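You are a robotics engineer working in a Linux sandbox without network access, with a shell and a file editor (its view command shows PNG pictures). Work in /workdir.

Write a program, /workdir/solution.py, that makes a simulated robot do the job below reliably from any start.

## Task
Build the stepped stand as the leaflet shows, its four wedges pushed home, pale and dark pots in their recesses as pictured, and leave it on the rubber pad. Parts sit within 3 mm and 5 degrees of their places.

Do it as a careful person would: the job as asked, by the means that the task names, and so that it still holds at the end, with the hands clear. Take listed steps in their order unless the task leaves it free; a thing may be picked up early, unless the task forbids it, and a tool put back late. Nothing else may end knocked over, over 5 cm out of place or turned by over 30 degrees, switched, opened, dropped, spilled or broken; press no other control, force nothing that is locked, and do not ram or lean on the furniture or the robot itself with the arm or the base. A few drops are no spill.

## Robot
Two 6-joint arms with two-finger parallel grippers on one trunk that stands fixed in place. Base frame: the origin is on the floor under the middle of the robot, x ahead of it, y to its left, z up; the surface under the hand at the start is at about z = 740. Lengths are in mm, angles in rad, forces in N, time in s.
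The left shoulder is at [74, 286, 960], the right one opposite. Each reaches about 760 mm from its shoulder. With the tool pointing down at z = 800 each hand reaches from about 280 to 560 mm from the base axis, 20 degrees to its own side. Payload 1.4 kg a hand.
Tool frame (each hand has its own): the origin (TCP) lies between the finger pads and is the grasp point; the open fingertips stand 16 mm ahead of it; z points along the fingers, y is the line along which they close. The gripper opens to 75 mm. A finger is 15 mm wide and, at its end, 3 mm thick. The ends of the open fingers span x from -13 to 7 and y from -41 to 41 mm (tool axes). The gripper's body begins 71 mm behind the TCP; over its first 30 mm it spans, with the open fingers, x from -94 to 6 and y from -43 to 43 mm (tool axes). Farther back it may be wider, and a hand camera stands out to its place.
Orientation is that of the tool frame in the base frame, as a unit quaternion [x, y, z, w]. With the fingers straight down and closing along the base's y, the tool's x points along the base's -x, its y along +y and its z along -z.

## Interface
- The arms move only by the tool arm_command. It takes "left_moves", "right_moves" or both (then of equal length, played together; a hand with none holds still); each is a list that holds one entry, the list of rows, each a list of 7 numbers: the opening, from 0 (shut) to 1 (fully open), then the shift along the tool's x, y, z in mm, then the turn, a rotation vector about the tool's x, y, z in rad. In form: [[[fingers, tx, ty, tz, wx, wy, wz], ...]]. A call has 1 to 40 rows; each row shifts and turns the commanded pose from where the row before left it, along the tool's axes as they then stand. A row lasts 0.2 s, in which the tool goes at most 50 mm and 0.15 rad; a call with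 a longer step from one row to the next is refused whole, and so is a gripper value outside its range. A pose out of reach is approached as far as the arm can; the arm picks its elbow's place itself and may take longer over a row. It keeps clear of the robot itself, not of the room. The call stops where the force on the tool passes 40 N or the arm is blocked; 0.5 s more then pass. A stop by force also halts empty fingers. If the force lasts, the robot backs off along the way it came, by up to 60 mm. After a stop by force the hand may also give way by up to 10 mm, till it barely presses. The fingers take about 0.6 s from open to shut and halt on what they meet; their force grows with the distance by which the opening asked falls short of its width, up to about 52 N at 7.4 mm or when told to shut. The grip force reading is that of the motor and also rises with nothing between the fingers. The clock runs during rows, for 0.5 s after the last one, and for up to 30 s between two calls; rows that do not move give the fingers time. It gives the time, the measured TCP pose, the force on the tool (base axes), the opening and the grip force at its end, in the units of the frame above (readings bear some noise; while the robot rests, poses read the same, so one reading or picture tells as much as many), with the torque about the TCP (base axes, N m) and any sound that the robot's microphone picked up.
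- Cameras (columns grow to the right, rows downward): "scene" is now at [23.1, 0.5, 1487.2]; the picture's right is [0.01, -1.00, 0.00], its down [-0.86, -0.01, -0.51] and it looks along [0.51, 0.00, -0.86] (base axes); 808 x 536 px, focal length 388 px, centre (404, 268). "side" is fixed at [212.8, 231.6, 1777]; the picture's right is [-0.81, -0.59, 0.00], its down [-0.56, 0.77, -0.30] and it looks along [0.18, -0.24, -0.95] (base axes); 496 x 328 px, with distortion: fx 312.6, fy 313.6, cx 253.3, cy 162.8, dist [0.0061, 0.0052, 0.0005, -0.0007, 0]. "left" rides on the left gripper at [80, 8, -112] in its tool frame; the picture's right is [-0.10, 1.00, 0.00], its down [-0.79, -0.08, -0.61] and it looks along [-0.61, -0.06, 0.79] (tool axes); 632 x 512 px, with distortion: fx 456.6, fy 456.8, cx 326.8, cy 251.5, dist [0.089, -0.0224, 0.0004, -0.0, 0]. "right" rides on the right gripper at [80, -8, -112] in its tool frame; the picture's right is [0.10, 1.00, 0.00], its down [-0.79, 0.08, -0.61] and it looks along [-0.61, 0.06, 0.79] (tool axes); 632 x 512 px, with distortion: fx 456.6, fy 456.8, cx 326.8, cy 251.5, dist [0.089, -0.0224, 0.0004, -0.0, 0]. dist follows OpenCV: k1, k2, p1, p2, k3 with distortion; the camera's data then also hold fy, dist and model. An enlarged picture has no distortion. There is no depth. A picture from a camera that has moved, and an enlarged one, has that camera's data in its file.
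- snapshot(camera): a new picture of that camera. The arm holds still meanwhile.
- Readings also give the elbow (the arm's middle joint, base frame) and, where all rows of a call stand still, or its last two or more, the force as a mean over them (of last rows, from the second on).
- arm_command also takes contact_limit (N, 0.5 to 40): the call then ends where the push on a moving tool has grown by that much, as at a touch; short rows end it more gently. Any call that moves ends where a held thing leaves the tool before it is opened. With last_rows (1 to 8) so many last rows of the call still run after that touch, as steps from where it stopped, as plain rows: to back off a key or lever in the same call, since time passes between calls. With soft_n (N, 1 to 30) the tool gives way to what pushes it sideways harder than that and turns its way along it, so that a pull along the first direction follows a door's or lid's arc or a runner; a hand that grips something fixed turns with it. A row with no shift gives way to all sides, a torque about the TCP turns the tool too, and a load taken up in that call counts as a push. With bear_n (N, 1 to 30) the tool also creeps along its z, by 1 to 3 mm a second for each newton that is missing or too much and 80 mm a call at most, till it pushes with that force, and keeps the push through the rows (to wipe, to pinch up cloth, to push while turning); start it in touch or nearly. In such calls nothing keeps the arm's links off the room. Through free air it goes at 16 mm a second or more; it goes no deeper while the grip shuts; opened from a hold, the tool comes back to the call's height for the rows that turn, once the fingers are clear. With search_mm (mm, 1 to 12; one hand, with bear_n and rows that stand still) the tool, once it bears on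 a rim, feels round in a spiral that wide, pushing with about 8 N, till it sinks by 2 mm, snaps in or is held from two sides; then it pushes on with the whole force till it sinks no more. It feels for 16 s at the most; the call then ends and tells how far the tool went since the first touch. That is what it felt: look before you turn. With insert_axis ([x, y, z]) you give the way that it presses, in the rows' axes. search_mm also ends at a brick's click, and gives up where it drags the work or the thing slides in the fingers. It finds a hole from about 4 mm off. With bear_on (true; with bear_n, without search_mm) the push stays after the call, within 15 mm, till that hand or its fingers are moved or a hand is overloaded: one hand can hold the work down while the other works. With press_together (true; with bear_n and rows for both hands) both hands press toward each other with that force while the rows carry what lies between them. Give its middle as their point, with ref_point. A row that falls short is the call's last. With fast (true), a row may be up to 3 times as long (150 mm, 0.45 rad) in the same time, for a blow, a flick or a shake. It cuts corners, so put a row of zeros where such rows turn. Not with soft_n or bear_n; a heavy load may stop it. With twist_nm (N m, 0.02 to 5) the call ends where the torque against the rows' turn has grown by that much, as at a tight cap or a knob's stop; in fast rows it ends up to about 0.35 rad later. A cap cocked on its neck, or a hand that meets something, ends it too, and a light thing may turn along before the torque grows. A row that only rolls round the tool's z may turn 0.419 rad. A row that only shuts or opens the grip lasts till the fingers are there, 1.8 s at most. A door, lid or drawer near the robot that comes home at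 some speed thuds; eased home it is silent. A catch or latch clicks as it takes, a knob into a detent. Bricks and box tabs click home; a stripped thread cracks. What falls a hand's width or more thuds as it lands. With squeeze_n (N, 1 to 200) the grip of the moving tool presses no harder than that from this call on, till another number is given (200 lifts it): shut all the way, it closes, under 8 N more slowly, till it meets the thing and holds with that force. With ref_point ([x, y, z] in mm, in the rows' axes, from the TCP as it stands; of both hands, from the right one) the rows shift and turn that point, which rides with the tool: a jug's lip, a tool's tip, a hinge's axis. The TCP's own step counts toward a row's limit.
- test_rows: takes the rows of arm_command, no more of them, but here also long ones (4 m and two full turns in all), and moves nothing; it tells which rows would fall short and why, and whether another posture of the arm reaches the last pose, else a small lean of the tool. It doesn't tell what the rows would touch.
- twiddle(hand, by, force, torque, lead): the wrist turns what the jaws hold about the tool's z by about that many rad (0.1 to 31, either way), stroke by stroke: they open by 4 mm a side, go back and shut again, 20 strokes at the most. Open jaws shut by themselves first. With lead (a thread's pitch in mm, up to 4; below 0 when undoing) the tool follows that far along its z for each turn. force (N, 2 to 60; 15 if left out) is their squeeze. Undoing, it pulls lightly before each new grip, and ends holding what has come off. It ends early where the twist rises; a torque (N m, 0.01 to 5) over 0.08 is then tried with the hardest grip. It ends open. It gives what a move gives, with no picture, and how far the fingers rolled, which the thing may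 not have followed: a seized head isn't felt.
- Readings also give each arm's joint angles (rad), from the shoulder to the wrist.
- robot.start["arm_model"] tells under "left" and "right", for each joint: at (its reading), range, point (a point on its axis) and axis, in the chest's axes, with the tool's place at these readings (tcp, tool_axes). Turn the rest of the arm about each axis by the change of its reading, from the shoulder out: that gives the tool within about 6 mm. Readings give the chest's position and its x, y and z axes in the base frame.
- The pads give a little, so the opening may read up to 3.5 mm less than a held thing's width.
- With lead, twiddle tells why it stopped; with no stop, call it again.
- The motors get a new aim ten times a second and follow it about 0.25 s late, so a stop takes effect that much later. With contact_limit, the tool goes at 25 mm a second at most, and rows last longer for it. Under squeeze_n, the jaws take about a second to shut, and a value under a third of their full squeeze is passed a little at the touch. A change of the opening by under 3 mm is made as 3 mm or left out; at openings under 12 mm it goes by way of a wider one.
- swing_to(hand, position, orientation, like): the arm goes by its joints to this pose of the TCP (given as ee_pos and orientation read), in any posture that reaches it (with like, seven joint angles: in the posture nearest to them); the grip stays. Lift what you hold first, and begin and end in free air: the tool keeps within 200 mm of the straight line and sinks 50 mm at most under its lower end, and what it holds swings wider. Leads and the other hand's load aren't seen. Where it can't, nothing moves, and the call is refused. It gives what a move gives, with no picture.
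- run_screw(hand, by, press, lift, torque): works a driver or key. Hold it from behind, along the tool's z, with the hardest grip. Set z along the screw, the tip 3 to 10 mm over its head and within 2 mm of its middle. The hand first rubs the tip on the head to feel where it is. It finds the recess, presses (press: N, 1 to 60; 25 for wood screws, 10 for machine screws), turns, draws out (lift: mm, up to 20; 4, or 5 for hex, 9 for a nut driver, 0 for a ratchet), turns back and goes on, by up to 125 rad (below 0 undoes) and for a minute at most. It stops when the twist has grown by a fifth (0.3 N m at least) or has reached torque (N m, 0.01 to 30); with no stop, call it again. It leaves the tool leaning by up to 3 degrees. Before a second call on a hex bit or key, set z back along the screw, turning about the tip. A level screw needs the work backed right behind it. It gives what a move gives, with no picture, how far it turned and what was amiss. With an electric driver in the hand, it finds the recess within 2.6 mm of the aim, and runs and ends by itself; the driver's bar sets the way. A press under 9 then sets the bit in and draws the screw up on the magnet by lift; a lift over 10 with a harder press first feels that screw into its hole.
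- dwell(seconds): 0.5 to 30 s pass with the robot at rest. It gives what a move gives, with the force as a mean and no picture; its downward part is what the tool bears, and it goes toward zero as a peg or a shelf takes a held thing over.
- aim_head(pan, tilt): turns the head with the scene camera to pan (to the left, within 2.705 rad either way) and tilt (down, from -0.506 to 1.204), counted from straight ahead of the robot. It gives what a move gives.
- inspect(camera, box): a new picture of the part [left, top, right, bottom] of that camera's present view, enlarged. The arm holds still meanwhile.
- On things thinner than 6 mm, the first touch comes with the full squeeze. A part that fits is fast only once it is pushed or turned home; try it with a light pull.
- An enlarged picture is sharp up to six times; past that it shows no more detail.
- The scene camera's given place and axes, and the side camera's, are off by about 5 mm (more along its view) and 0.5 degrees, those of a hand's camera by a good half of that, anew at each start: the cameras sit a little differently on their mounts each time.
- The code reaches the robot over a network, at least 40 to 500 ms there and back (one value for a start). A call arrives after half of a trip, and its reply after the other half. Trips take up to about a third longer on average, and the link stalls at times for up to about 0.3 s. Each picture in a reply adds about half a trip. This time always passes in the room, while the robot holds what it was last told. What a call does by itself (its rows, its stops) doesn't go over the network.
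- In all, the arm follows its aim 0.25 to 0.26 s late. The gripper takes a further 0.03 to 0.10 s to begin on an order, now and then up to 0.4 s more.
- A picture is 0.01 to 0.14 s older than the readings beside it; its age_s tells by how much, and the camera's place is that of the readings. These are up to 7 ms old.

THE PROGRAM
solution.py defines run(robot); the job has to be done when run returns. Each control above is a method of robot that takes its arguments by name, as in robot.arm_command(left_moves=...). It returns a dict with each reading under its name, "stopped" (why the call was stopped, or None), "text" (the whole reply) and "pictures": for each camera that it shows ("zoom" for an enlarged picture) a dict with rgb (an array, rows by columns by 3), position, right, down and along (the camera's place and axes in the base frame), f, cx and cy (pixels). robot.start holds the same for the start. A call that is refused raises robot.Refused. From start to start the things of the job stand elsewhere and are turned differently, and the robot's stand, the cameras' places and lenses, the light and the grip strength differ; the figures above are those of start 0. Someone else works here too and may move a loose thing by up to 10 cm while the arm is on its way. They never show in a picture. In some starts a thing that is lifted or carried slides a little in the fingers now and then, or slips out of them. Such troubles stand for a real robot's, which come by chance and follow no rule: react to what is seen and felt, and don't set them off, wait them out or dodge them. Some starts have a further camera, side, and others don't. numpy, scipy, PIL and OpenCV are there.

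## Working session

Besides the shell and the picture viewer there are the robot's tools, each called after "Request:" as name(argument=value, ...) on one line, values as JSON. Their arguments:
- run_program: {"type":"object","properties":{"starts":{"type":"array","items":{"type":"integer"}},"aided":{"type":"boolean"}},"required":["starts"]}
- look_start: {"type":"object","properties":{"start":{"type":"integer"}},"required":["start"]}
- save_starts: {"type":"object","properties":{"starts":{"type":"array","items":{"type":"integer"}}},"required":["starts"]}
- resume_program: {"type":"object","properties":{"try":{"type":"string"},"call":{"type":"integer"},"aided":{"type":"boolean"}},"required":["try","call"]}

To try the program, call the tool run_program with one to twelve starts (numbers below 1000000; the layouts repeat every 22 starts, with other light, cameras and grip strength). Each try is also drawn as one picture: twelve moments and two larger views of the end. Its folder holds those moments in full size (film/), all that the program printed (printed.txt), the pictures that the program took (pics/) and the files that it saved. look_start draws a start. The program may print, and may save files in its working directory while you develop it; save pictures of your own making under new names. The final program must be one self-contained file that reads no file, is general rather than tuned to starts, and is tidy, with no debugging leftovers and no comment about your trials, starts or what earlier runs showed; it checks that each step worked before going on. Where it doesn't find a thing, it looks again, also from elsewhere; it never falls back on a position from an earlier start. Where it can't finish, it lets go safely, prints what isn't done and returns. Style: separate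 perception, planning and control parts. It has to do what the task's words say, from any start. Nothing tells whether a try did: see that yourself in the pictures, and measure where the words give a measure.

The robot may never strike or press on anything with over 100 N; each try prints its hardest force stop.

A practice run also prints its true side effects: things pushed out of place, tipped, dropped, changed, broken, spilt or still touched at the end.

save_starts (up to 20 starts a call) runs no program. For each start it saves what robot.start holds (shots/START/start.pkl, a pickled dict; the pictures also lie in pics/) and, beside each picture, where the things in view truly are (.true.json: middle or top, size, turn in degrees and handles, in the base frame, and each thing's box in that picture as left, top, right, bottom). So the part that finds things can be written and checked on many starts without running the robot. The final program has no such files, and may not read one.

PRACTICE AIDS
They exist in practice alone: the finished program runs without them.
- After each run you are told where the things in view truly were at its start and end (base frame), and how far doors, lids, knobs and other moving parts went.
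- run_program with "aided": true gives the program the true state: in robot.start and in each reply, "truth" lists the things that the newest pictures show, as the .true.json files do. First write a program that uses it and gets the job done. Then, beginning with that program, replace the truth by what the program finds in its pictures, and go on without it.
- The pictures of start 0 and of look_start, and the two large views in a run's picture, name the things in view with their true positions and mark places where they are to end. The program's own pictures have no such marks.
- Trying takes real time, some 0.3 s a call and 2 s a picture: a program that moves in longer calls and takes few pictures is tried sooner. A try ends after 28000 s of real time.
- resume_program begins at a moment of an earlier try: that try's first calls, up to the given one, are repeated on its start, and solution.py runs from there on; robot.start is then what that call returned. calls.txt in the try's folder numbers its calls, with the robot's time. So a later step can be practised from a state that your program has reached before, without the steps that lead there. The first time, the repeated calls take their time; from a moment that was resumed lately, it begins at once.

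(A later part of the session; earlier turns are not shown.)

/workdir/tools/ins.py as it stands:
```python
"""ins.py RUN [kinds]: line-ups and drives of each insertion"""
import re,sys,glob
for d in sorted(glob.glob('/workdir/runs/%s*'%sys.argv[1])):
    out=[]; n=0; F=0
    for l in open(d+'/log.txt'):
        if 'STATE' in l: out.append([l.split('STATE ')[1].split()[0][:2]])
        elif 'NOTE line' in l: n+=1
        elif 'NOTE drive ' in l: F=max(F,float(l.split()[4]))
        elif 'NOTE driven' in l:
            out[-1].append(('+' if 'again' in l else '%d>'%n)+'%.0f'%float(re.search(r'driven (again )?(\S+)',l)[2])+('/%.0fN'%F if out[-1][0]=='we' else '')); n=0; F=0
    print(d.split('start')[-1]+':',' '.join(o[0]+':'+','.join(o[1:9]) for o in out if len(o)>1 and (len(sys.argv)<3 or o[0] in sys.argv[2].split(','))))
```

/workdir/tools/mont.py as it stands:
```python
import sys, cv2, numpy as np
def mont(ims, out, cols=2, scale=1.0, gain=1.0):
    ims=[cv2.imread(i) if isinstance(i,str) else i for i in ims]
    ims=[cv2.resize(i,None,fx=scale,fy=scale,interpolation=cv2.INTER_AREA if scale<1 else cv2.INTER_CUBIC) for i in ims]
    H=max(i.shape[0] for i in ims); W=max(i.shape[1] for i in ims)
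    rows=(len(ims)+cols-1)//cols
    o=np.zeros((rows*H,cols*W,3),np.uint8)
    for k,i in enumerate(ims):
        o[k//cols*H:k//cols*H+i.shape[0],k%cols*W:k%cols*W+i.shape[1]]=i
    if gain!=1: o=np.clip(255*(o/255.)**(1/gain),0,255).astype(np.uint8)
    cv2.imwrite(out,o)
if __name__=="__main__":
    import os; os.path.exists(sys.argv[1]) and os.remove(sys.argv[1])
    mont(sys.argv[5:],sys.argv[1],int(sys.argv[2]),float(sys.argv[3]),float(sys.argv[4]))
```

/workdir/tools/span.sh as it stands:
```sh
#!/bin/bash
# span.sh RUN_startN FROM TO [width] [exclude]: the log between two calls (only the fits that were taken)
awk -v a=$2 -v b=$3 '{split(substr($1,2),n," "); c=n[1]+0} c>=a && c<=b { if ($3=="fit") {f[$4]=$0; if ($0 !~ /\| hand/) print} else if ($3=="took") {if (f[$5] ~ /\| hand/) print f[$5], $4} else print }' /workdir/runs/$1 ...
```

Request:
run_program(starts=[0,5,6,13,14,15,16,17,18,19,25,34], aided=true)

```text
start 0: the program ran to its end; ended at 1607 s after 923 calls; force stops 0; side effects: none; picture: runs/040_start0/film.png
truly, at the start (base frame, mm): rubber pad top [415.0, 0.0, 744.0], turned -90.0 degrees; stepped side board middle [399.0, -179.0, 847.0], turned 0.0 degrees; stepped side board middle [399.0, -231.0, 847.0], turned 0.0 degrees; tenoned stretcher middle [567.0, 265.0, 746.0], turned -90.0 degrees; tenoned stretcher middle [631.0, 211.0, 746.0], turned -91.0 degrees; wedge middle [570.0, -259.0, 765.0], turned 0.0 degrees; wedge middle [570.0, -293.0, 765.0], turned 0.0 degrees; wedge middle [570.0, -361.0, 765.0], turned 0.0 degrees; step shelf middle [316.0, 274.0, 745.0], turned -95.0 degrees; pale little pot middle [301.0, -360.0, 768.0], turned 123.0 degrees; dark little pot middle [572.0, -185.0, 768.0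], turned -32.0 degrees; step shelf middle [403.0, 262.0, 745.0], turned -90.0 degrees; dark little pot middle [383.0, -283.0, 768.0], turned 42.0 degrees; pale little pot middle [461.0, -361.0, 768.0], turned -78.0 degrees; step shelf middle [491.0, 262.0, 745.0], turned -90.0 degrees; pale little pot middle [483.0, -289.0, 768.0], turned 7.0 degrees
truly, at the end (base frame, mm): stepped side board middle [405.0, -102.0, 846.0], turned 1.0 degrees; stepped side board middle [402.0, 70.0, 846.0], turned 1.0 degrees; tenoned stretcher middle [463.0, -16.0, 772.0], turned -89.0 degrees; tenoned stretcher middle [339.0, -17.0, 772.0], turned -89.0 degrees; wedge middle [340.0, -117.0, 779.0], turned 89.0 degrees; wedge middle [338.0, 83.0, 779.0], turned -89.0 degrees; wedge middle [464.0, -116.0, 780.0], turned -89.0 degrees; wedge middle [462.0, 84.0, 779.0], turned -89.0 degrees; step shelf middle [452.0, -16.0, 871.0], turned -89.0 degrees; pale little pot middle [451.0, 24.0, 899.0], turned -179.0 degrees; dark little pot middle [390.0, 24.0, 867.0], turned -89.0 degrees; step shelf middle [329.0, -17.0, 807.0], turned -89.0 degrees; dark little pot middle [330.0, -56.0, 835.0], turned 1.0 degrees; pale little pot middle [329.0, 23.0, 835.0], turned -89.0 degrees; step shelf middle [391.0, -16.0, 839.0], turned -89.0 degrees; pale little pot middle [392.0, -56.0, 867.0], turned 1.0 degrees
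The stand is built.

start 5: the program ran to its end; ended at 1463 s after 890 calls; force stops 0; side effects: none; picture: runs/040_start5/film.png
truly, at the start (base frame, mm): rubber pad top [365.0, -50.0, 744.0], turned -90.0 degrees; stepped side board middle [349.0, -229.0, 847.0], turned 0.0 degrees; stepped side board middle [349.0, -281.0, 847.0], turned 0.0 degrees; tenoned stretcher middle [523.0, 224.0, 746.0], turned -87.0 degrees; tenoned stretcher middle [589.0, 195.0, 746.0], turned -89.0 degrees; wedge middle [520.0, -309.0, 765.0], turned 0.0 degrees; wedge middle [520.0, -343.0, 765.0], turned 0.0 degrees; wedge middle [520.0, -377.0, 765.0], turned 0.0 degrees; wedge middle [520.0, -411.0, 765.0], turned 0.0 degrees; step shelf middle [272.0, 215.0, 745.0], turned -89.0 degrees; pale little pot middle [517.0, -240.0, 768.0], turned -29.0 degrees; dark little pot middle [264.0, -463.0, 768.0], turned 173.0 degrees; step shelf middle [360.0, 223.0, 745.0], turned -89.0 degrees; dark little pot middle [639.0, -312.0, 768.0], turned -27.0 degrees; pale little pot middle [387.0, -395.0, 768.0], turned -32.0 degrees; step shelf middle [441.0, 212.0, 745.0], turned -90.0 degrees
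truly, at the end (base frame, mm): rubber pad top [365.0, -50.0, 744.0], turned -90.0 degrees; stepped side board middle [357.0, -153.0, 846.0], turned 1.0 degrees; stepped side board middle [353.0, 18.0, 846.0], turned 1.0 degrees; tenoned stretcher middle [415.0, -66.0, 772.0], turned -89.0 degrees; tenoned stretcher middle [291.0, -69.0, 772.0], turned -89.0 degrees; wedge middle [293.0, -169.0, 778.0], turned 90.0 degrees; wedge middle [289.0, 31.0, 777.0], turned -88.0 degrees; wedge middle [417.0, -166.0, 777.0], turned -89.0 degrees; wedge middle [413.0, 34.0, 777.0], turned -88.0 degrees; step shelf middle [281.0, -70.0, 807.0], turned -89.0 degrees; pale little pot middle [402.0, -27.0, 899.0], turned -89.0 degrees; dark little pot middle [405.0, -106.0, 899.0], turned -89.0 degrees; step shelf middle [404.0, -66.0, 871.0], turned -89.0 degrees; dark little pot middle [342.0, -29.0, 867.0], turned 1.0 degrees; pale little pot middle [343.0, -109.0, 867.0], turned 1.0 degrees; step shelf middle [343.0, -68.0, 839.0], turned -89.0 degrees
The stand is built.

start 6: the program ran to its end; ended at 1452 s after 881 calls; force stops 0; side effects: none; picture: runs/040_start6/film.png
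truly, at the start (base frame, mm): rubber pad top [365.0, 0.0, 744.0], turned -90.0 degrees; stepped side board middle [349.0, -179.0, 847.0], turned 0.0 degrees; stepped side board middle [349.0, -231.0, 847.0], turned 0.0 degrees; tenoned stretcher middle [522.0, 248.0, 746.0], turned -87.0 degrees; tenoned stretcher middle [577.0, 299.0, 746.0], turned -91.0 degrees; wedge middle [520.0, -259.0, 765.0], turned 0.0 degrees; wedge middle [520.0, -293.0, 765.0], turned 0.0 degrees; wedge middle [520.0, -327.0, 765.0], turned 0.0 degrees; wedge middle [520.0, -361.0, 765.0], turned 0.0 degrees; step shelf middle [246.0, 261.0, 745.0], turned -91.0 degrees; pale little pot middle [549.0, -188.0, 768.0], turned -72.0 degrees; dark little pot middle [262.0, -300.0, 768.0], turned 67.0 degrees; step shelf middle [353.0, 260.0, 745.0], turned -91.0 degrees; dark little pot middle [613.0, -289.0, 768.0], turned 17.0 degrees; pale little pot middle [358.0, -325.0, 768.0], turned -67.0 degrees; step shelf middle [442.0, 291.0, 745.0], turned -96.0 degrees
truly, at the end (base frame, mm): rubber pad top [365.0, 0.0, 744.0], turned -90.0 degrees; stepped side board middle [353.0, -103.0, 846.0], turned -1.0 degrees; stepped side board middle [355.0, 69.0, 846.0], turned -1.0 degrees; tenoned stretcher middle [413.0, -17.0, 772.0], turned -91.0 degrees; tenoned stretcher middle [290.0, -16.0, 772.0], turned -91.0 degrees; wedge middle [289.0, -116.0, 778.0], turned 89.0 degrees; wedge middle [291.0, 84.0, 777.0], turned -90.0 degrees; wedge middle [412.0, -117.0, 779.0], turned -90.0 degrees; wedge middle [414.0, 82.0, 778.0], turned -90.0 degrees; step shelf middle [280.0, -16.0, 807.0], turned -91.0 degrees; pale little pot middle [404.0, 22.0, 899.0], turned -91.0 degrees;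 dark little pot middle [342.0, 22.0, 867.0], turned -1.0 degrees; step shelf middle [403.0, -18.0, 871.0], turned -91.0 degrees; dark little pot middle [280.0, -56.0, 835.0], turned 0.0 degrees; pale little pot middle [342.0, -57.0, 867.0], turned -90.0 degrees; step shelf middle [342.0, -17.0, 839.0], turned 89.0 degrees
The stand is built.

start 13: the program ran to its end; ended at 2498 s after 1208 calls; force stops 0; side effects: none; picture: runs/040_start13/film.png
truly, at the start (base frame, mm): rubber pad top [365.0, -100.0, 744.0], turned -90.0 degrees; stepped side board middle [350.0, -279.0, 847.0], turned 0.0 degrees; stepped side board middle [350.0, -331.0, 847.0], turned 0.0 degrees; tenoned stretcher middle [503.0, 162.0, 746.0], turned -89.0 degrees; tenoned stretcher middle [570.0, 178.0, 746.0], turned -92.0 degrees; wedge middle [520.0, -359.0, 765.0], turned 0.0 degrees; wedge middle [520.0, -393.0, 765.0], turned 0.0 degrees; wedge middle [520.0, -427.0, 765.0], turned 0.0 degrees; wedge middle [520.0, -461.0, 765.0], turned 0.0 degrees; step shelf middle [265.0, 162.0, 745.0], turned -90.0 degrees; pale little pot middle [241.0, -402.0, 768.0], turned -93.0 degrees; dark little pot middle [271.0, -483.0, 768.0], turned -88.0 degrees; step shelf middle [364.0, 166.0, 745.0], turned -92.0 degrees; dark little pot middle [387.0, -472.0, 768.0], turned -1.0 degrees; pale little pot middle [363.0, -394.0, 768.0], turned 143.0 degrees; step shelf middle [441.0, 162.0, 745.0], turned -90.0 degrees
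truly, at the end (base frame, mm): rubber pad top [365.0, -100.0, 744.0], turned -90.0 degrees; stepped side board middle [350.0, -203.0, 847.0], turned -5.0 degrees; stepped side board middle [367.0, -33.0, 847.0], turned -5.0 degrees; tenoned stretcher middle [294.0, -112.0, 772.0], turned -95.0 degrees; tenoned stretcher middle [418.0, -123.0, 772.0], turned -95.0 degrees; wedge middle [285.0, -212.0, 778.0], turned 85.0 degrees; wedge middle [303.0, -13.0, 779.0], turned -94.0 degrees; wedge middle [409.0, -223.0, 779.0], turned -95.0 degrees; wedge middle [427.0, -22.0, 780.0], turned -94.0 degrees; step shelf middle [347.0, -117.0, 839.0], turned -96.0 degrees; pale little pot middle [241.0, -402.0, 768.0], turned -93.0 degrees; dark little pot middle [271.0, -483.0, 768.0], turned -88.0 degrees; step shelf middle [285.0, -112.0, 807.0], turned -96.0 degrees; dark little pot middle [387.0, -472.0, 768.0], turned -1.0 degrees; pale little pot middle [363.0, -394.0, 768.0], turned 143.0 degrees; step shelf middle [408.0, -122.0, 871.0], turned -95.0 degrees
Stopped: the sign does not go into its place. Not done: the sign, the pots, the last check.

start 14: the program ran to its end; ended at 1026 s after 678 calls; force stops 0; side effects: none; picture: runs/040_start14/film.png
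truly, at the start (base frame, mm): rubber pad top [415.0, -100.0, 744.0], turned -90.0 degrees; stepped side board middle [400.0, -279.0, 847.0], turned 0.0 degrees; stepped side board middle [400.0, -331.0, 847.0], turned 0.0 degrees; tenoned stretcher middle [576.0, 169.0, 746.0], turned -89.0 degrees; tenoned stretcher middle [636.0, 185.0, 746.0], turned -87.0 degrees; wedge middle [570.0, -359.0, 765.0], turned 0.0 degrees; wedge middle [570.0, -393.0, 765.0], turned 0.0 degrees; wedge middle [570.0, -427.0, 765.0], turned 0.0 degrees; wedge middle [570.0, -461.0, 765.0], turned 0.0 degrees; step shelf middle [306.0, 170.0, 745.0], turned -86.0 degrees; pale little pot middle [399.0, -393.0, 768.0], turned 107.0 degrees; dark little pot middle [307.0, -402.0, 768.0], turned 152.0 degrees; step shelf middle [403.0, 175.0, 745.0], turned -83.0 degrees; dark little pot middle [636.0, -288.0, 768.0], turned 171.0 degrees; pale little pot middle [373.0, -480.0, 768.0], turned -101.0 degrees; step shelf middle [491.0, 162.0, 745.0], turned -90.0 degrees
truly, at the end (base frame, mm): rubber pad top [415.0, -100.0, 744.0], turned -90.0 degrees; stepped side board middle [409.0, -200.0, 846.0], turned 3.0 degrees; stepped side board middle [402.0, -27.0, 846.0], turned 3.0 degrees; tenoned stretcher middle [465.0, -110.0, 772.0], turned -88.0 degrees; tenoned stretcher middle [341.0, -117.0, 772.0], turned -87.0 degrees; wedge middle [346.0, -217.0, 778.0], turned 92.0 degrees; wedge middle [337.0, -17.0, 777.0], turned -87.0 degrees; wedge middle [468.0, -212.0, 784.0], turned 93.0 degrees; wedge middle [570.0, -461.0, 765.0], turned 0.0 degrees; step shelf middle [306.0, 170.0, 745.0], turned -86.0 degrees; pale little pot middle [399.0, -393.0, 768.0], turned 107.0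 degrees; dark little pot middle [307.0, -402.0, 768.0], turned 152.0 degrees; step shelf middle [403.0, 175.0, 745.0], turned -83.0 degrees; dark little pot middle [636.0, -288.0, 768.0], turned 171.0 degrees; pale little pot middle [373.0, -480.0, 768.0], turned -101.0 degrees; step shelf middle [491.0, 162.0, 745.0], turned -90.0 degrees
Stopped: a place is out of reach. Not done: the wedges, the shelves, the sign, the pots, the last check.

start 15: the program ran to its end; ended at 656 s after 427 calls; force stops 0; side effects: none; picture: runs/040_start15/film.png
truly, at the start (base frame, mm): rubber pad top [315.0, 0.0, 744.0], turned -90.0 degrees; stepped side board middle [300.0, -179.0, 847.0], turned 0.0 degrees; stepped side board middle [300.0, -231.0, 847.0], turned 0.0 degrees; tenoned stretcher middle [467.0, 265.0, 746.0], turned -90.0 degrees; tenoned stretcher middle [548.0, 113.0, 746.0], turned 91.0 degrees; wedge middle [470.0, -259.0, 765.0], turned 0.0 degrees; wedge middle [470.0, -293.0, 765.0], turned 0.0 degrees; wedge middle [470.0, -327.0, 765.0], turned 0.0 degrees; wedge middle [470.0, -361.0, 765.0], turned 0.0 degrees; step shelf middle [203.0, 263.0, 745.0], turned -94.0 degrees; pale little pot middle [556.0, -284.0, 768.0], turned -58.0 degrees; dark little pot middle [563.0, -379.0, 768.0], turned -121.0 degrees; step shelf middle [312.0, 264.0, 745.0], turned -88.0 degrees; dark little pot middle [477.0, -156.0, 768.0], turned -95.0 degrees; pale little pot middle [231.0, -319.0, 768.0], turned 104.0 degrees; step shelf middle [404.0, 288.0, 745.0], turned -92.0 degrees
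truly, at the end (base frame, mm): rubber pad top [315.0, 0.0, 744.0], turned -90.0 degrees; stepped side board middle [304.0, -102.0, 847.0], turned 1.0 degrees; stepped side board middle [302.0, 65.0, 847.0], turned 1.0 degrees; tenoned stretcher middle [363.0, -16.0, 772.0], turned -89.0 degrees; tenoned stretcher middle [239.0, -18.0, 772.0], turned 91.0 degrees; wedge middle [240.0, -118.0, 779.0], turned 89.0 degrees; wedge middle [237.0, 83.0, 781.0], turned -89.0 degrees; wedge middle [470.0, -327.0, 765.0], turned 0.0 degrees; wedge middle [470.0, -361.0, 765.0], turned 0.0 degrees; step shelf middle [203.0, 263.0, 745.0], turned -94.0 degrees; pale little pot middle [556.0, -284.0, 768.0], turned -58.0 degrees; dark little pot middle [563.0, -379.0, 768.0], turned -121.0 degrees; step shelf middle [312.0, 264.0, 745.0], turned -88.0 degrees; dark little pot middle [477.0, -156.0, 768.0], turned -95.0 degrees; pale little pot middle [231.0, -319.0, 768.0], turned 104.0 degrees; step shelf middle [404.0, 288.0, 745.0], turned -92.0 degrees
Stopped: the left arm has met something. Not done: the wedges, the shelves, the sign, the pots, the last check.

start 16: the program ran to its end; ended at 2016 s after 1199 calls; force stops 0; side effects: none; picture: runs/040_start16/film.png
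truly, at the start (base frame, mm): rubber pad top [415.0, 0.0, 744.0], turned -90.0 degrees; stepped side board middle [399.0, -179.0, 847.0], turned 0.0 degrees; stepped side board middle [399.0, -231.0, 847.0], turned 0.0 degrees; tenoned stretcher middle [563.0, 267.0, 746.0], turned -93.0 degrees; tenoned stretcher middle [631.0, 186.0, 746.0], turned -87.0 degrees; wedge middle [570.0, -259.0, 765.0], turned 0.0 degrees; wedge middle [570.0, -293.0, 765.0], turned 0.0 degrees; wedge middle [570.0, -327.0, 765.0], turned 0.0 degrees; wedge middle [570.0, -361.0, 765.0], turned 0.0 degrees; step shelf middle [300.0, 266.0, 745.0], turned -91.0 degrees; pale little pot middle [296.0, -299.0, 768.0], turned 93.0 degrees; dark little pot middle [291.0, -385.0, 768.0], turned 49.0 degrees; step shelf middle [394.0, 267.0, 745.0], turned -90.0 degrees; dark little pot middle [688.0, -295.0, 768.0], turned -107.0 degrees; pale little pot middle [490.0, -344.0, 768.0], turned 41.0 degrees; step shelf middle [488.0, 266.0, 745.0], turned -91.0 degrees
truly, at the end (base frame, mm): stepped side board middle [404.0, -106.0, 846.0], turned 1.0 degrees; stepped side board middle [401.0, 65.0, 847.0], turned 1.0 degrees; tenoned stretcher middle [461.0, -19.0, 772.0], turned -89.0 degrees; tenoned stretcher middle [338.0, -22.0, 772.0], turned -89.0 degrees; wedge middle [340.0, -122.0, 780.0], turned 90.0 degrees; wedge middle [336.0, 78.0, 778.0], turned -88.0 degrees; wedge middle [464.0, -120.0, 782.0], turned -91.0 degrees; wedge middle [459.0, 81.0, 778.0], turned -89.0 degrees; step shelf middle [390.0, -21.0, 839.0], turned -89.0 degrees; pale little pot middle [326.0, 17.0, 835.0], turned -179.0 degrees; dark little pot middle [453.0, -60.0, 899.0], turned 90.0 degrees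; step shelf middle [328.0, -22.0, 807.0], turned -89.0 degrees; dark little pot middle [390.0, 18.0, 867.0], turned -89.0 degrees; pale little pot middle [390.0, -61.0, 867.0], turned 91.0 degrees; step shelf middle [453.0, -20.0, 871.0], turned -89.0 degrees; pale little pot middle [451.0, 20.0, 899.0], turned -89.0 degrees
The stand is built.

start 17: the program ran to its end; ended at 1298 s after 869 calls; force stops 0; side effects: none; picture: runs/040_start17/film.png
truly, at the start (base frame, mm): rubber pad top [365.0, -50.0, 744.0], turned -90.0 degrees; stepped side board middle [350.0, -229.0, 847.0], turned 0.0 degrees; stepped side board middle [350.0, -281.0, 847.0], turned 0.0 degrees; tenoned stretcher middle [514.0, 213.0, 746.0], turned -92.0 degrees; tenoned stretcher middle [571.0, 200.0, 746.0], turned -92.0 degrees; wedge middle [520.0, -309.0, 765.0], turned 0.0 degrees; wedge middle [520.0, -343.0, 765.0], turned 0.0 degrees; wedge middle [520.0, -377.0, 765.0], turned 0.0 degrees; wedge middle [520.0, -411.0, 765.0], turned 0.0 degrees; step shelf middle [257.0, 224.0, 745.0], turned -96.0 degrees; pale little pot middle [260.0, -341.0, 768.0], turned -95.0 degrees; dark little pot middle [255.0, -450.0, 768.0], turned 130.0 degrees; step shelf middle [353.0, 212.0, 745.0], turned -90.0 degrees; dark little pot middle [420.0, -411.0, 768.0], turned -76.0 degrees; pale little pot middle [339.0, -452.0, 768.0], turned 130.0 degrees; step shelf middle [437.0, 213.0, 745.0], turned -88.0 degrees
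truly, at the end (base frame, mm): stepped side board middle [356.0, -151.0, 847.0], turned 1.0 degrees; stepped side board middle [355.0, 21.0, 846.0], turned 1.0 degrees; tenoned stretcher middle [291.0, -66.0, 772.0], turned -89.0 degrees; tenoned stretcher middle [415.0, -64.0, 772.0], turned -89.0 degrees; wedge middle [292.0, -166.0, 779.0], turned 89.0 degrees; wedge middle [290.0, 34.0, 779.0], turned -89.0 degrees; wedge middle [416.0, -164.0, 779.0], turned -89.0 degrees; wedge middle [414.0, 36.0, 780.0], turned -88.0 degrees; step shelf middle [281.0, -66.0, 807.0], turned -89.0 degrees; pale little pot middle [281.0, -26.0, 835.0], turned 1.0 degrees; dark little pot middle [405.0, -103.0, 899.0], turned 180.0 degrees; step shelf middle [342.0, -65.0, 839.0], turned -90.0 degrees; dark little pot middle [282.0, -106.0, 835.0], turned -90.0 degrees; pale little pot middle [405.0, -24.0, 899.0], turned 180.0 degrees; step shelf middle [405.0, -64.0, 871.0], turned -90.0 degrees; pale little pot middle [343.0, -105.0, 867.0], turned -90.0 degrees
The stand is built.

start 18: the program ran to its end; ended at 1459 s after 922 calls; force stops 0; side effects: none; picture: runs/040_start18/film.png
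truly, at the start (base frame, mm): rubber pad top [415.0, 0.0, 744.0], turned -90.0 degrees; stepped side board middle [399.0, -179.0, 847.0], turned 0.0 degrees; stepped side board middle [399.0, -231.0, 847.0], turned 0.0 degrees; tenoned stretcher middle [571.0, 258.0, 746.0], turned -93.0 degrees; tenoned stretcher middle [629.0, 265.0, 746.0], turned -90.0 degrees; wedge middle [570.0, -259.0, 765.0], turned 0.0 degrees; wedge middle [570.0, -293.0, 765.0], turned 0.0 degrees; wedge middle [570.0, -327.0, 765.0], turned 0.0 degrees; step shelf middle [316.0, 271.0, 745.0], turned -88.0 degrees; pale little pot middle [481.0, -366.0, 768.0], turned -106.0 degrees; dark little pot middle [307.0, -333.0, 768.0], turned 166.0 degrees; step shelf middle [403.0, 262.0, 745.0], turned -90.0 degrees; dark little pot middle [675.0, -273.0, 768.0], turned 105.0 degrees; pale little pot middle [667.0, -399.0, 768.0], turned -81.0 degrees; step shelf middle [491.0, 264.0, 745.0], turned -94.0 degrees; pale little pot middle [402.0, -330.0, 768.0], turned -106.0 degrees
truly, at the end (base frame, mm): rubber pad top [415.0, 0.0, 744.0], turned -90.0 degrees; stepped side board middle [404.0, -103.0, 847.0], turned 1.0 degrees; stepped side board middle [402.0, 69.0, 846.0], turned 1.0 degrees; tenoned stretcher middle [462.0, -16.0, 772.0], turned -89.0 degrees; tenoned stretcher middle [338.0, -18.0, 772.0], turned -89.0 degrees; wedge middle [340.0, -118.0, 779.0], turned 90.0 degrees; wedge middle [337.0, 82.0, 780.0], turned -89.0 degrees; wedge middle [464.0, -116.0, 779.0], turned -88.0 degrees; wedge middle [461.0, 84.0, 780.0], turned -88.0 degrees; step shelf middle [329.0, -17.0, 807.0], turned -89.0 degrees; pale little pot middle [390.0, -57.0, 867.0], turned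 1.0 degrees; dark little pot middle [329.0, -57.0, 835.0], turned -89.0 degrees; step shelf middle [390.0, -17.0, 839.0], turned -90.0 degrees; dark little pot middle [454.0, -55.0, 899.0], turned 91.0 degrees; pale little pot middle [452.0, 25.0, 899.0], turned 1.0 degrees; step shelf middle [453.0, -16.0, 871.0], turned -89.0 degrees
The stand is built.

start 19: the program ran to its end; ended at 1958 s after 1249 calls; force stops 0; side effects: none; picture: runs/040_start19/film.png
truly, at the start (base frame, mm): rubber pad top [365.0, -50.0, 744.0], turned -90.0 degrees; stepped side board middle [349.0, -229.0, 847.0], turned 0.0 degrees; stepped side board middle [349.0, -281.0, 847.0], turned 0.0 degrees; tenoned stretcher middle [514.0, 218.0, 746.0], turned -92.0 degrees; tenoned stretcher middle [568.0, 205.0, 746.0], turned -91.0 degrees; wedge middle [520.0, -309.0, 765.0], turned 0.0 degrees; wedge middle [520.0, -343.0, 765.0], turned 0.0 degrees; wedge middle [520.0, -377.0, 765.0], turned 0.0 degrees; step shelf middle [265.0, 220.0, 745.0], turned -85.0 degrees; pale little pot middle [347.0, -370.0, 768.0], turned 27.0 degrees; dark little pot middle [449.0, -338.0, 768.0], turned 30.0 degrees; step shelf middle [356.0, 216.0, 745.0], turned -86.0 degrees; dark little pot middle [655.0, -386.0, 768.0], turned -136.0 degrees; pale little pot middle [540.0, -233.0, 768.0], turned 169.0 degrees; step shelf middle [445.0, 222.0, 745.0], turned -90.0 degrees; pale little pot middle [429.0, -425.0, 768.0], turned 7.0 degrees
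truly, at the end (base frame, mm): rubber pad top [365.0, -50.0, 744.0], turned -90.0 degrees; stepped side board middle [353.0, -153.0, 846.0], turned -1.0 degrees; stepped side board middle [356.0, 18.0, 847.0], turned -1.0 degrees; tenoned stretcher middle [414.0, -68.0, 772.0], turned -91.0 degrees; tenoned stretcher middle [290.0, -66.0, 772.0], turned -91.0 degrees; wedge middle [412.0, -167.0, 777.0], turned -91.0 degrees; wedge middle [415.0, 33.0, 779.0], turned -90.0 degrees; step shelf middle [404.0, -68.0, 871.0], turned -91.0 degrees; pale little pot middle [347.0, -370.0, 768.0], turned 27.0 degrees; dark little pot middle [449.0, -338.0, 768.0], turned 30.0 degrees; step shelf middle [342.0, -67.0, 839.0], turned -91.0 degrees; dark little pot middle [655.0, -386.0, 768.0], turned -136.0 degrees; pale little pot middle [540.0, -233.0, 768.0], turned 169.0 degrees; step shelf middle [280.0, -66.0, 807.0], turned -91.0 degrees; pale little pot middle [429.0, -425.0, 768.0], turned 7.0 degrees; dark little pot middle [261.0, -341.0, 768.0], turned 159.0 degrees
Stopped: the sign does not go into its place. Not done: the sign, the pots, the last check.

start 25: the program ran to its end; ended at 1129 s after 880 calls; force stops 0; side effects: none; picture: runs/040_start25/film.png
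truly, at the start (base frame, mm): rubber pad top [315.0, -100.0, 744.0], turned -90.0 degrees; stepped side board middle [300.0, -279.0, 847.0], turned 0.0 degrees; stepped side board middle [300.0, -331.0, 847.0], turned 0.0 degrees; tenoned stretcher middle [468.0, 171.0, 746.0], turned -89.0 degrees; tenoned stretcher middle [570.0, 92.0, 746.0], turned -90.0 degrees; wedge middle [470.0, -359.0, 765.0], turned 0.0 degrees; wedge middle [470.0, -393.0, 765.0], turned 0.0 degrees; wedge middle [470.0, -427.0, 765.0], turned 0.0 degrees; wedge middle [470.0, -461.0, 765.0], turned 0.0 degrees; step shelf middle [210.0, 168.0, 745.0], turned -89.0 degrees; pale little pot middle [278.0, -419.0, 768.0], turned -81.0 degrees; dark little pot middle [204.0, -498.0, 768.0], turned 30.0 degrees; step shelf middle [303.0, 163.0, 745.0], turned -94.0 degrees; dark little pot middle [383.0, -411.0, 768.0], turned 62.0 degrees; pale little pot middle [380.0, -508.0, 768.0], turned 32.0 degrees; step shelf middle [391.0, 162.0, 745.0], turned -90.0 degrees
truly, at the end (base frame, mm): rubber pad top [315.0, -100.0, 744.0], turned -90.0 degrees; stepped side board middle [305.0, -203.0, 846.0], turned 1.0 degrees; stepped side board middle [301.0, -31.0, 846.0], turned 1.0 degrees; tenoned stretcher middle [362.0, -115.0, 772.0], turned -89.0 degrees; tenoned stretcher middle [238.0, -118.0, 772.0], turned -89.0 degrees; wedge middle [241.0, -218.0, 778.0], turned 90.0 degrees; wedge middle [236.0, -18.0, 778.0], turned -88.0 degrees; wedge middle [365.0, -215.0, 778.0], turned -89.0 degrees; wedge middle [360.0, -15.0, 779.0], turned -88.0 degrees; step shelf middle [210.0, 168.0, 745.0], turned -89.0 degrees; pale little pot middle [278.0, -419.0, 768.0], turned -81.0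 degrees; dark little pot middle [204.0, -498.0, 768.0], turned 30.0 degrees; step shelf middle [228.0, -119.0, 807.0], turned -89.0 degrees; dark little pot middle [383.0, -411.0, 768.0], turned 62.0 degrees; pale little pot middle [380.0, -508.0, 768.0], turned 32.0 degrees; step shelf middle [290.0, -117.0, 839.0], turned -89.0 degrees
Stopped: the shelf went astray. Not done: the shelves, the sign, the pots, the last check.

start 34: the program ran to its end; ended at 1764 s after 1062 calls; force stops 0; side effects: none; picture: runs/040_start34/film.png
truly, at the start (base frame, mm): rubber pad top [415.0, -50.0, 744.0], turned -90.0 degrees; stepped side board middle [399.0, -229.0, 847.0], turned 0.0 degrees; stepped side board middle [399.0, -281.0, 847.0], turned 0.0 degrees; tenoned stretcher middle [573.0, 209.0, 746.0], turned -93.0 degrees; tenoned stretcher middle [629.0, 215.0, 746.0], turned -90.0 degrees; wedge middle [570.0, -309.0, 765.0], turned 0.0 degrees; wedge middle [570.0, -343.0, 765.0], turned 0.0 degrees; wedge middle [570.0, -377.0, 765.0], turned 0.0 degrees; wedge middle [570.0, -411.0, 765.0], turned 0.0 degrees; step shelf middle [311.0, 222.0, 745.0], turned -87.0 degrees; pale little pot middle [380.0, -372.0, 768.0], turned -85.0 degrees; dark little pot middle [293.0, -399.0, 768.0], turned -113.0 degrees; step shelf middle [410.0, 225.0, 745.0], turned -91.0 degrees; dark little pot middle [567.0, -462.0, 768.0], turned -108.0 degrees; pale little pot middle [475.0, -443.0, 768.0], turned -167.0 degrees; step shelf middle [491.0, 212.0, 745.0], turned -90.0 degrees
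truly, at the end (base frame, mm): rubber pad top [415.0, -50.0, 744.0], turned -90.0 degrees; stepped side board middle [410.0, -151.0, 846.0], turned 0.0 degrees; stepped side board middle [411.0, 20.0, 846.0], turned 0.0 degrees; tenoned stretcher middle [470.0, -66.0, 772.0], turned -90.0 degrees; tenoned stretcher middle [346.0, -65.0, 772.0], turned -90.0 degrees; wedge middle [345.0, -165.0, 779.0], turned 88.0 degrees; wedge middle [346.0, 35.0, 778.0], turned -89.0 degrees; wedge middle [470.0, -166.0, 778.0], turned -90.0 degrees; wedge middle [471.0, 34.0, 779.0], turned -89.0 degrees; step shelf middle [336.0, -65.0, 807.0], turned -91.0 degrees; pale little pot middle [336.0, -25.0, 835.0], turned -90.0 degrees; dark little pot middle [335.0, -105.0, 835.0], turned -1.0 degrees; step shelf middle [399.0, -66.0, 839.0], turned -90.0 degrees; dark little pot middle [460.0, -105.0, 899.0], turned -1.0 degrees; pale little pot middle [398.0, -106.0, 867.0], turned -91.0 degrees; step shelf middle [460.0, -66.0, 871.0], turned -91.0 degrees
The stand is built.
```

```bash
cd /workdir; python3 tools/ins.py 040 | cut -c1-420; for s in 0 5 6 13 14 15 16 17 18 19 25 34; do echo "$s: $(grep TROUBLE runs/040_start$s/log.txt | sed 's/ [0-9]*s\] NOTE TROUBLE//; s/ \[.*//' | cut -c1-50 | tr '\n' ';' | cut -c1-330)"; done
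```

```text
0: st:4>22 st:1>-1,4>20 we:1>18/13N we:3>18/13N we:1>17/13N we:2>19/13N sh:3>10 sh:1>10 sh:6>10 si:1>17,1>9 po:4>4 po:2>4 po:2>5 po:3>-0,+4 po:2>5 po:1>5
13: st:5>21 st:3>20 we:1>18/13N we:3>19/13N we:3>16/13N,+18/16N we:1>18/13N sh:1>0,+10 sh:1>1,+10 sh:5>1,+8,+10 si:2>17,4>-3,+1,+1,1>-2,+1,+2,3>-2
14: st:4>23 st:1>20 we:2>19/13N we:3>20/13N we:3>2/9N,2>1/9N,6>1/9N,6>2/13N,6>15/20N,+15/16N,+15/20N
15: st:2>19 st:1>18 we:3>18/13N we:2>16/13N,+18/16N
16: st:5>21 st:2>-2,1>30 we:6>15/13N,+16/16N,+18/20N we:1>19/13N we:6>17/13N we:2>20/13N sh:4>10 sh:1>2,+5,+5,4>1,+2,+2,2>-0,+9 sh:2>0,+4,+5,3>1,+5,+4,6>5,+5 si:1>14,2>9 po:2>5 po:2>5 po:1>-0,+4 po:1>5 po:2>5 po:1>0,+2,+3,2>3,+3,+3,2>-2,+3
17: st:1>20 st:2>21 we:3>15/13N,+17/16N we:5>19/13N we:1>18/13N we:2>17/13N sh:3>10 sh:2>10 sh:1>2,+9 si:1>16,1>9 po:1>4 po:1>4 po:3>4 po:1>4 po:3>-1,+4 po:2>5
18: st:1>22 st:2>23 we:5>18/13N we:2>16/13N,+19/16N we:1>18/13N we:6>13/13N,+17/16N sh:1>1,+10 sh:2>10 sh:1>3,+9 si:1>18,2>8 po:2>4 po:1>4 po:1>5 po:1>5 po:2>4,+4 po:1>4
19: st:1>20 st:3>-1,2>21 we:4>17/13N we:3>19/13N we:2>19/13N we:4>15/13N,+16/16N,+19/20N sh:2>10 sh:3>10 sh:4>9 si:1>17,1>-1,+-1,+-1,5>-3,+-1,+-1,1>-3
25: st:4>23 st:3>-0,3>18 we:2>17/13N we:1>-2/9N,2>19/13N we:2>18/13N we:4>19/13N sh:2>10 sh:2>-1,+10
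34: st:2>20 st:2>31 we:3>18/13N we:5>18/13N we:2>-1/9N,1>-1/9N,4>0/9N,2>-3/9N,6>18/20N we:1>-1/9N,4>-1/9N,4>-1/9N,2>19/13N sh:2>10 sh:5>10 sh:3>8 si:1>17,1>-0,+10 po:1>4 po:1>5 po:2>4 po:1>4 po:1>-1,+4 po:2>5
5: st:2>23 st:1>-2,2>25 we:1>19/13N we:1>20/13N we:2>20/13N we:1>21/13N sh:2>10 sh:2>10 sh:2>0,+10 si:3>21,2>9 po:4>4 po:1>4 po:1>5 po:3>5 po:1>5 po:2>5
6: st:3>21 st:1>23 we:1>19/13N we:2>20/13N we:5>15/13N,+16/16N,+20/20N we:2>20/13N sh:1>10 sh:1>10 sh:6>10 si:2>22,1>9 po:1>-0,+3,+4 po:2>4 po:2>5 po:1>5 po:1>5 po:1>1,+5
0: 
5: 
6: 
13: [761 the sign does not go into its place;[862 the sign does not go into its place;[983 the sign does not go into its place;[1084 the sign does not go into its place;[1188 the sign does not go into its place;
14: [588 the wedge does not sit in its place;[600 the wedge went astray;[665 a place is out of reach;[671 a place is out of reach;[677 a place is out of reach;
15: [113 the left arm was stopped: out of reach;[366 the wedge does not sit in its place;[382 the left arm has met something;[396 the left arm has met something;[409 the left arm has met something;[425 the left arm has met something;
16: [1131 the pot does not go into its place;
17: 
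18: 
19: [779 the sign does not go into its place;[882 the sign does not go into its place;[995 the sign does not go into its place;[1100 the sign does not go into its place;[1229 the sign does not go into its place;
25: [127 a place is out of reach;[587 the shelf went astray;[639 the shelf went astray;[693 the shelf went astray;[755 the shelf went astray;[817 the shelf went astray;[879 the shelf went astray;
34: [664 the shelf went astray;
```

```bash
cd /workdir && grep -n "STATE sign" runs/040_start19/log.txt runs/040_start13/log.txt | cut -c1-80; c=$(grep -m1 "STATE sign" runs/040_start19/log.txt | sed 's/\[\([0-9]*\).*/\1/'); N=62 tools/span.sh 040_start19 $((c+14)) $((c+60)) 215 "> (route|choose|attempt)|route|drive "
```

```text
runs/040_start19/log.txt:1321:[656 954s] STATE sign step 17
runs/040_start13/log.txt:1310:[631 1261s] STATE sign step 17
[670] l 3 at [533.1 -21.4 785.1] miss [2 0.9 0.2] F [-1.8 1.4 0 ] o 21.40
[671] l 3 at [534.8 -22.2 785.8] miss [0.3 1.7 -0.5] F [-1.8 1.5 0.2] o 21.40
[672] l 1 at [535.4 -22.7 786.1] miss [-0.2 2.3 -0.8] F [-1.1 -0.4 0.2] o 5.00
[673] l 6 at [536.3 -21.8 805.8] miss [-0.9 -0.9 5.3] F [0.3 -0.2 -1.2] o 5.00
[674] fit 339 538/0.81 | hand 53/0.94 d[0.8 -0.4 0.5] [-0.1 0.1 -0.1]; sign 53/0.94 d[0.1 5.9 1.6] [0.4 -0.2 -0.2] WIDE
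[675] l 20 at [446.1 -37.3 1000.9] miss [-4.1 -1.4 0.2] F [0.1 0.7 0.2] o 5.00
[676] l 3 at [441 -40.1 999.8] miss [1 1.4 1.3] F [0.9 -0.7 -1 ] o 5.00
[678] fit 340 117/0.91 578/0.87 | hand 207/0.87 d[1.1 -0.3 -0.5] [-0.1 -0.1 -0.1]; sign 207/0.87 d[-0.1 -0.6 -0.3] [0.1 -0.2 -0.1]; stand 254/0.91 d[0.2 -0 -0 ] [0 -0 -0]; board 125/0.89 d[0 0.3 -0 ] [0 0 -0.1] calm
[679] l 4 at [440.4 -40.2 994.3] miss [2 2.1 0.1] F [0 -1 0.2] o 5.00
[680] l 3 at [442.4 -36.9 994.4] miss [-0 -1.2 0.1] F [-0.7 0.7 -0.6] o 5.00
[681] l 8 at [443.1 -37.4 988.1] miss [-0.7 -0.7 2.6] F [-0.1 0.4 -1 ] o 5.00
[683] fit 342 140/0.88 606/0.86 | hand 197/0.86 d[-0.4 -0.7 -0.3] [-0.1 0.1 -0.1]; sign 197/0.86 d[-0 -0.1 -0.1] [0 -0 -0]; stand 322/0.89 d[-0.1 0.1 -0 ] [-0 -0 -0]; board 115/0.89 d[0 0.2 0 ] [0 -0 -0.1] calm
[683] line [0.2 0.7 -0 ] 0.95
[684] l 6 at [441.8 -37.6 982.6] miss [0.6 -0.4 -0 ] F [-0.2 0.6 -0.9] o 5.00
[685] l 6 at [442 -37.6 977.7] miss [0.3 -0.4 -1.3] F [0.2 -0.2 1.4] o 5.00
[686] l 6 at [442.6 -37.7 973.6] miss [-0.3 -0.3 -1.1] F [0.6 -0.5 -0.2] o 5.00
[687] l 6 at [442.6 -37.7 973.6] miss [-0.3 -0.3 -1.1] F [-0.5 -0.1 -0.7] o 5.00
[688] l 4 at [442.1 -37.4 973.4] miss [0.3 -0.6 0.2] F [0.3 -0.5 -0.2] o 5.00
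[690] fit 344 149/0.91 605/0.86 | hand 185/0.86 d[0.4 0 -0.2] [-0.1 0.1 -0.1]; sign 185/0.86 d[-0 -0.3 -0.1] [0 -0 -0]; stand 353/0.88 d[-0.1 -0.1 -0 ] [0 -0 0.1]; board 94/0.90 d[0 0.1 0 ] [0 -0 -0.1] calm
[690] driven 16.53 
[691] l 3 at [442.6 -38.3 973.1] miss [-0.3 0.6 -0.6] F [1.6 -0.5 -0.7] o 5.00
[692] l 8 at [442.7 -38 969.8] miss [-0.5 0.3 -0.9] F [1.1 -1.9 0.1] o 5.00
[694] fit 346 166/0.89 599/0.87 | hand 184/0.88 d[0.5 -0.4 -0.2] [-0 -0.1 -0.1]; sign 184/0.88 d[0 -0.1 -0.1] [0.1 -0.1 -0 ]; stand 368/0.88 d[0 0 -0] [0 0 0]; board 93/0.91 d[-0 0.1 0 ] [0 -0 -0.1] calm
[694] line [0.3 -0.1 0 ] -1.92
[695] l 6 at [442.1 -36.9 967.8] miss [0.3 -0.7 -4.2] F [0.4 -0.4 1.7] o 5.00
[696] l 4 at [442.3 -36.3 967.8] miss [0.1 -1.3 -0 ] F [-1.1 -0.1 -0.7] o 5.00
[698] fit 348 164/0.88 601/0.87 | hand 180/0.88 d[-0.5 0.3 -0.3] [-0 -0.1 0.1]; sign 180/0.88 d[0 0.2 0.1] [-0 -0.1 -0 ]; stand 374/0.88 d[-0 -0 -0] [0 0 0]; board 93/0.91 d[-0 0.1 0 ] [-0 -0 -0] calm
[698] driven -0.80 
[699] l 40 at [442.7 -38.7 966.7] miss [-0.4 0.8 -0.4] F [-1.7 0.9 -0.1] o 5.00
[699] rocked 0.64 [0.3 -1.2 -0 ]
[700] l 6 at [442.7 -40.2 966 ] miss [-0.4 2.4 -5.1] F [0.8 -1.1 2.1] o 5.00
[701] l 4 at [441.9 -39 968.9] miss [0.4 1.1 -2.6] F [-1.2 0.8 -1.1] o 5.00
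[703] fit 350 162/0.88 608/0.87 | hand 182/0.89 d[0.4 -0.1 -0 ] [-0.1 -0.1 -0.1]; sign 182/0.89 d[0 0.1 -0 ] [-0 0 0]; stand 373/0.88 d[-0 -0 -0] [-0 0 -0]; board 91/0.92 d[-0 0.1 0 ] [-0.4 -0 0 ] calm
[703] driven again -1.17 
[704] l 40 at [442.4 -39.4 967.2] miss [-0.1 2.1 -0.4] F [0.2 0.6 0 ] o 5.00
[704] rocked 0.36 [0.1 -2.2 -0 ]
[705] l 6 at [441.8 -39.4 966.5] miss [0.5 2 -5.2] F [-0.1 -0.6 0.4] o 5.00
[706] l 4 at [441.9 -37.8 968.1] miss [0.4 0.4 -1.3] F [-1.4 0 -0.4] o 5.00
[708] fit 352 162/0.88 601/0.87 | hand 179/0.89 d[-0.2 -0.3 0.3] [0 -0.1 0 ]; sign 179/0.89 d[0 0 0] [-0.1 -0 0 ]; stand 374/0.88 d[0 0.1 -0 ] [-0 0 -0]; board 91/0.92 d[0 -0.1 0 ] [-0.1 -0 -0 ] calm
[708] driven again -0.59 
[709] l 4 at [441.8 -36.4 974.8] miss [0.5 -0.8 -1.2] F [0.4 -0.1 0.1] o 5.00
[710] l 8 at [442.6 -36.5 970.2] miss [-0.2 -0.7 -1.4] F [-0.1 0.2 0.6] o 5.00
[712] fit 354 163/0.88 601/0.87 | hand 181/0.88 d[-0.2 -0.3 -0 ] [-0 -0 -0.1]; sign 181/0.88 d[-0 -0 0] [-0 0 -0]; stand 372/0.88 d[0 -0 -0] [-0 0 -0]; board 91/0.91 d[0 -0.1 0 ] [-0 -0 0] calm
[712] line [-0 0.6 0 ] -2.84
[713] l 8 at [442.3 -36.8 969.9] miss [0 -0.5 -1 ] F [0 -0.5 -0.2] o 5.00
[715] fit 356 168/0.88 608/0.87 | hand 183/0.89 d[0.1 0.1 -0.2] [-0 0 -0]; sign 183/0.89 d[0 0.1 -0 ] [0 -0 -0]; stand 379/0.88 d[-0 -0 -0] [0 0 -0]; board 95/0.91 d[0 -0 0] [0 -0 0] calm
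[715] line [0.1 0.9 0 ] -2.33
[716] l 8 at [442.1 -38.4 969.1] miss [0.3 1 -0.3] F [0.3 0.4 0.6] o 5.00
```

```bash
cd /workdir/runs && python3 ../tools/mont.py /tmp/m.png 2 1.0 1 040_start19/f339_0.jpg 040_start19/f348_0.jpg 040_start19/f348_1.jpg 040_start19/f340_1.jpg && echo ok
```

```text
ok
```

View /tmp/m.png

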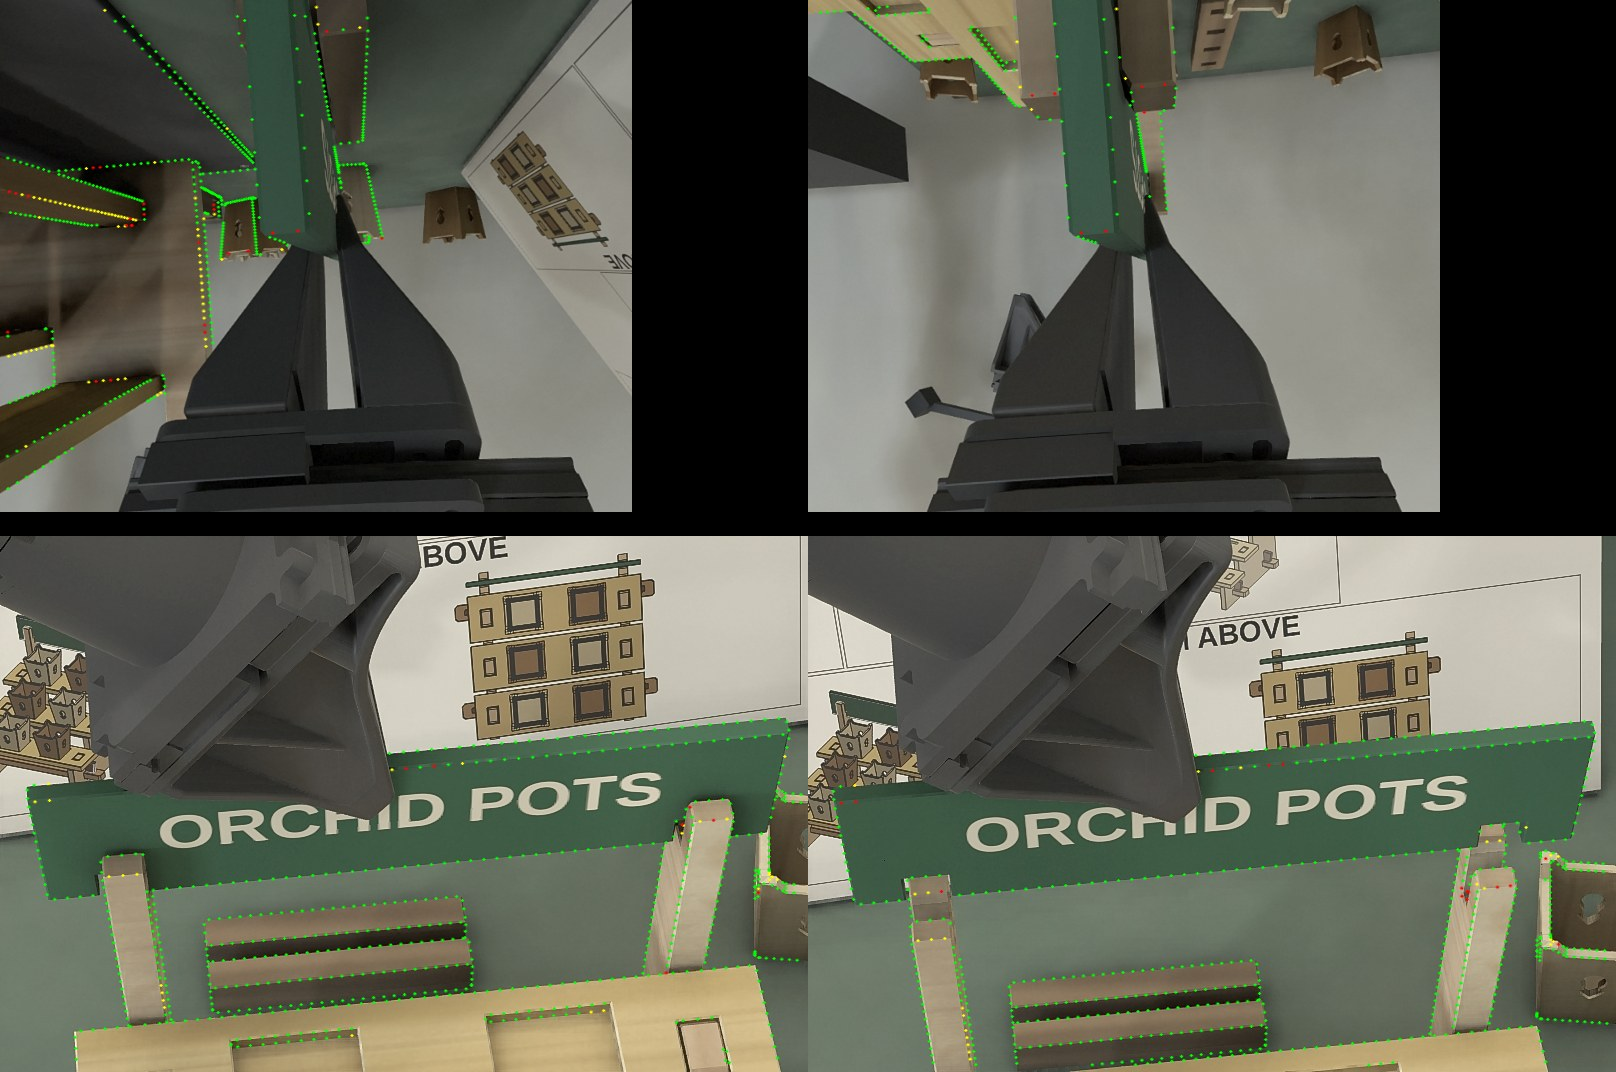

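```bash
cd /workdir/runs && python3 - <<'E'
import cv2,numpy as np
a=cv2.imread('040_start19/f348_1.jpg'); b=cv2.imread('040_start19/f340_1.jpg')
cr=[a[290:390,10:200],a[225:345,630:800],b[300:420,20:210],b[250:370,630:800]]
cr=[cv2.resize(cv2.copyMakeBorder(c,0,120-c.shape[0],0,190-c.shape[1],0),None,fx=3.2,fy=3.2,interpolation=cv2.INTER_CUBIC) for c in cr]
im=np.vstack([np.hstack(cr[:2]),np.hstack(cr[2:])]); cv2.imwrite('/tmp/m.png',np.clip(255*(im/255.)**0.8,0,255).astype(np.uint8))
E
echo ok
```

```text
ok
```

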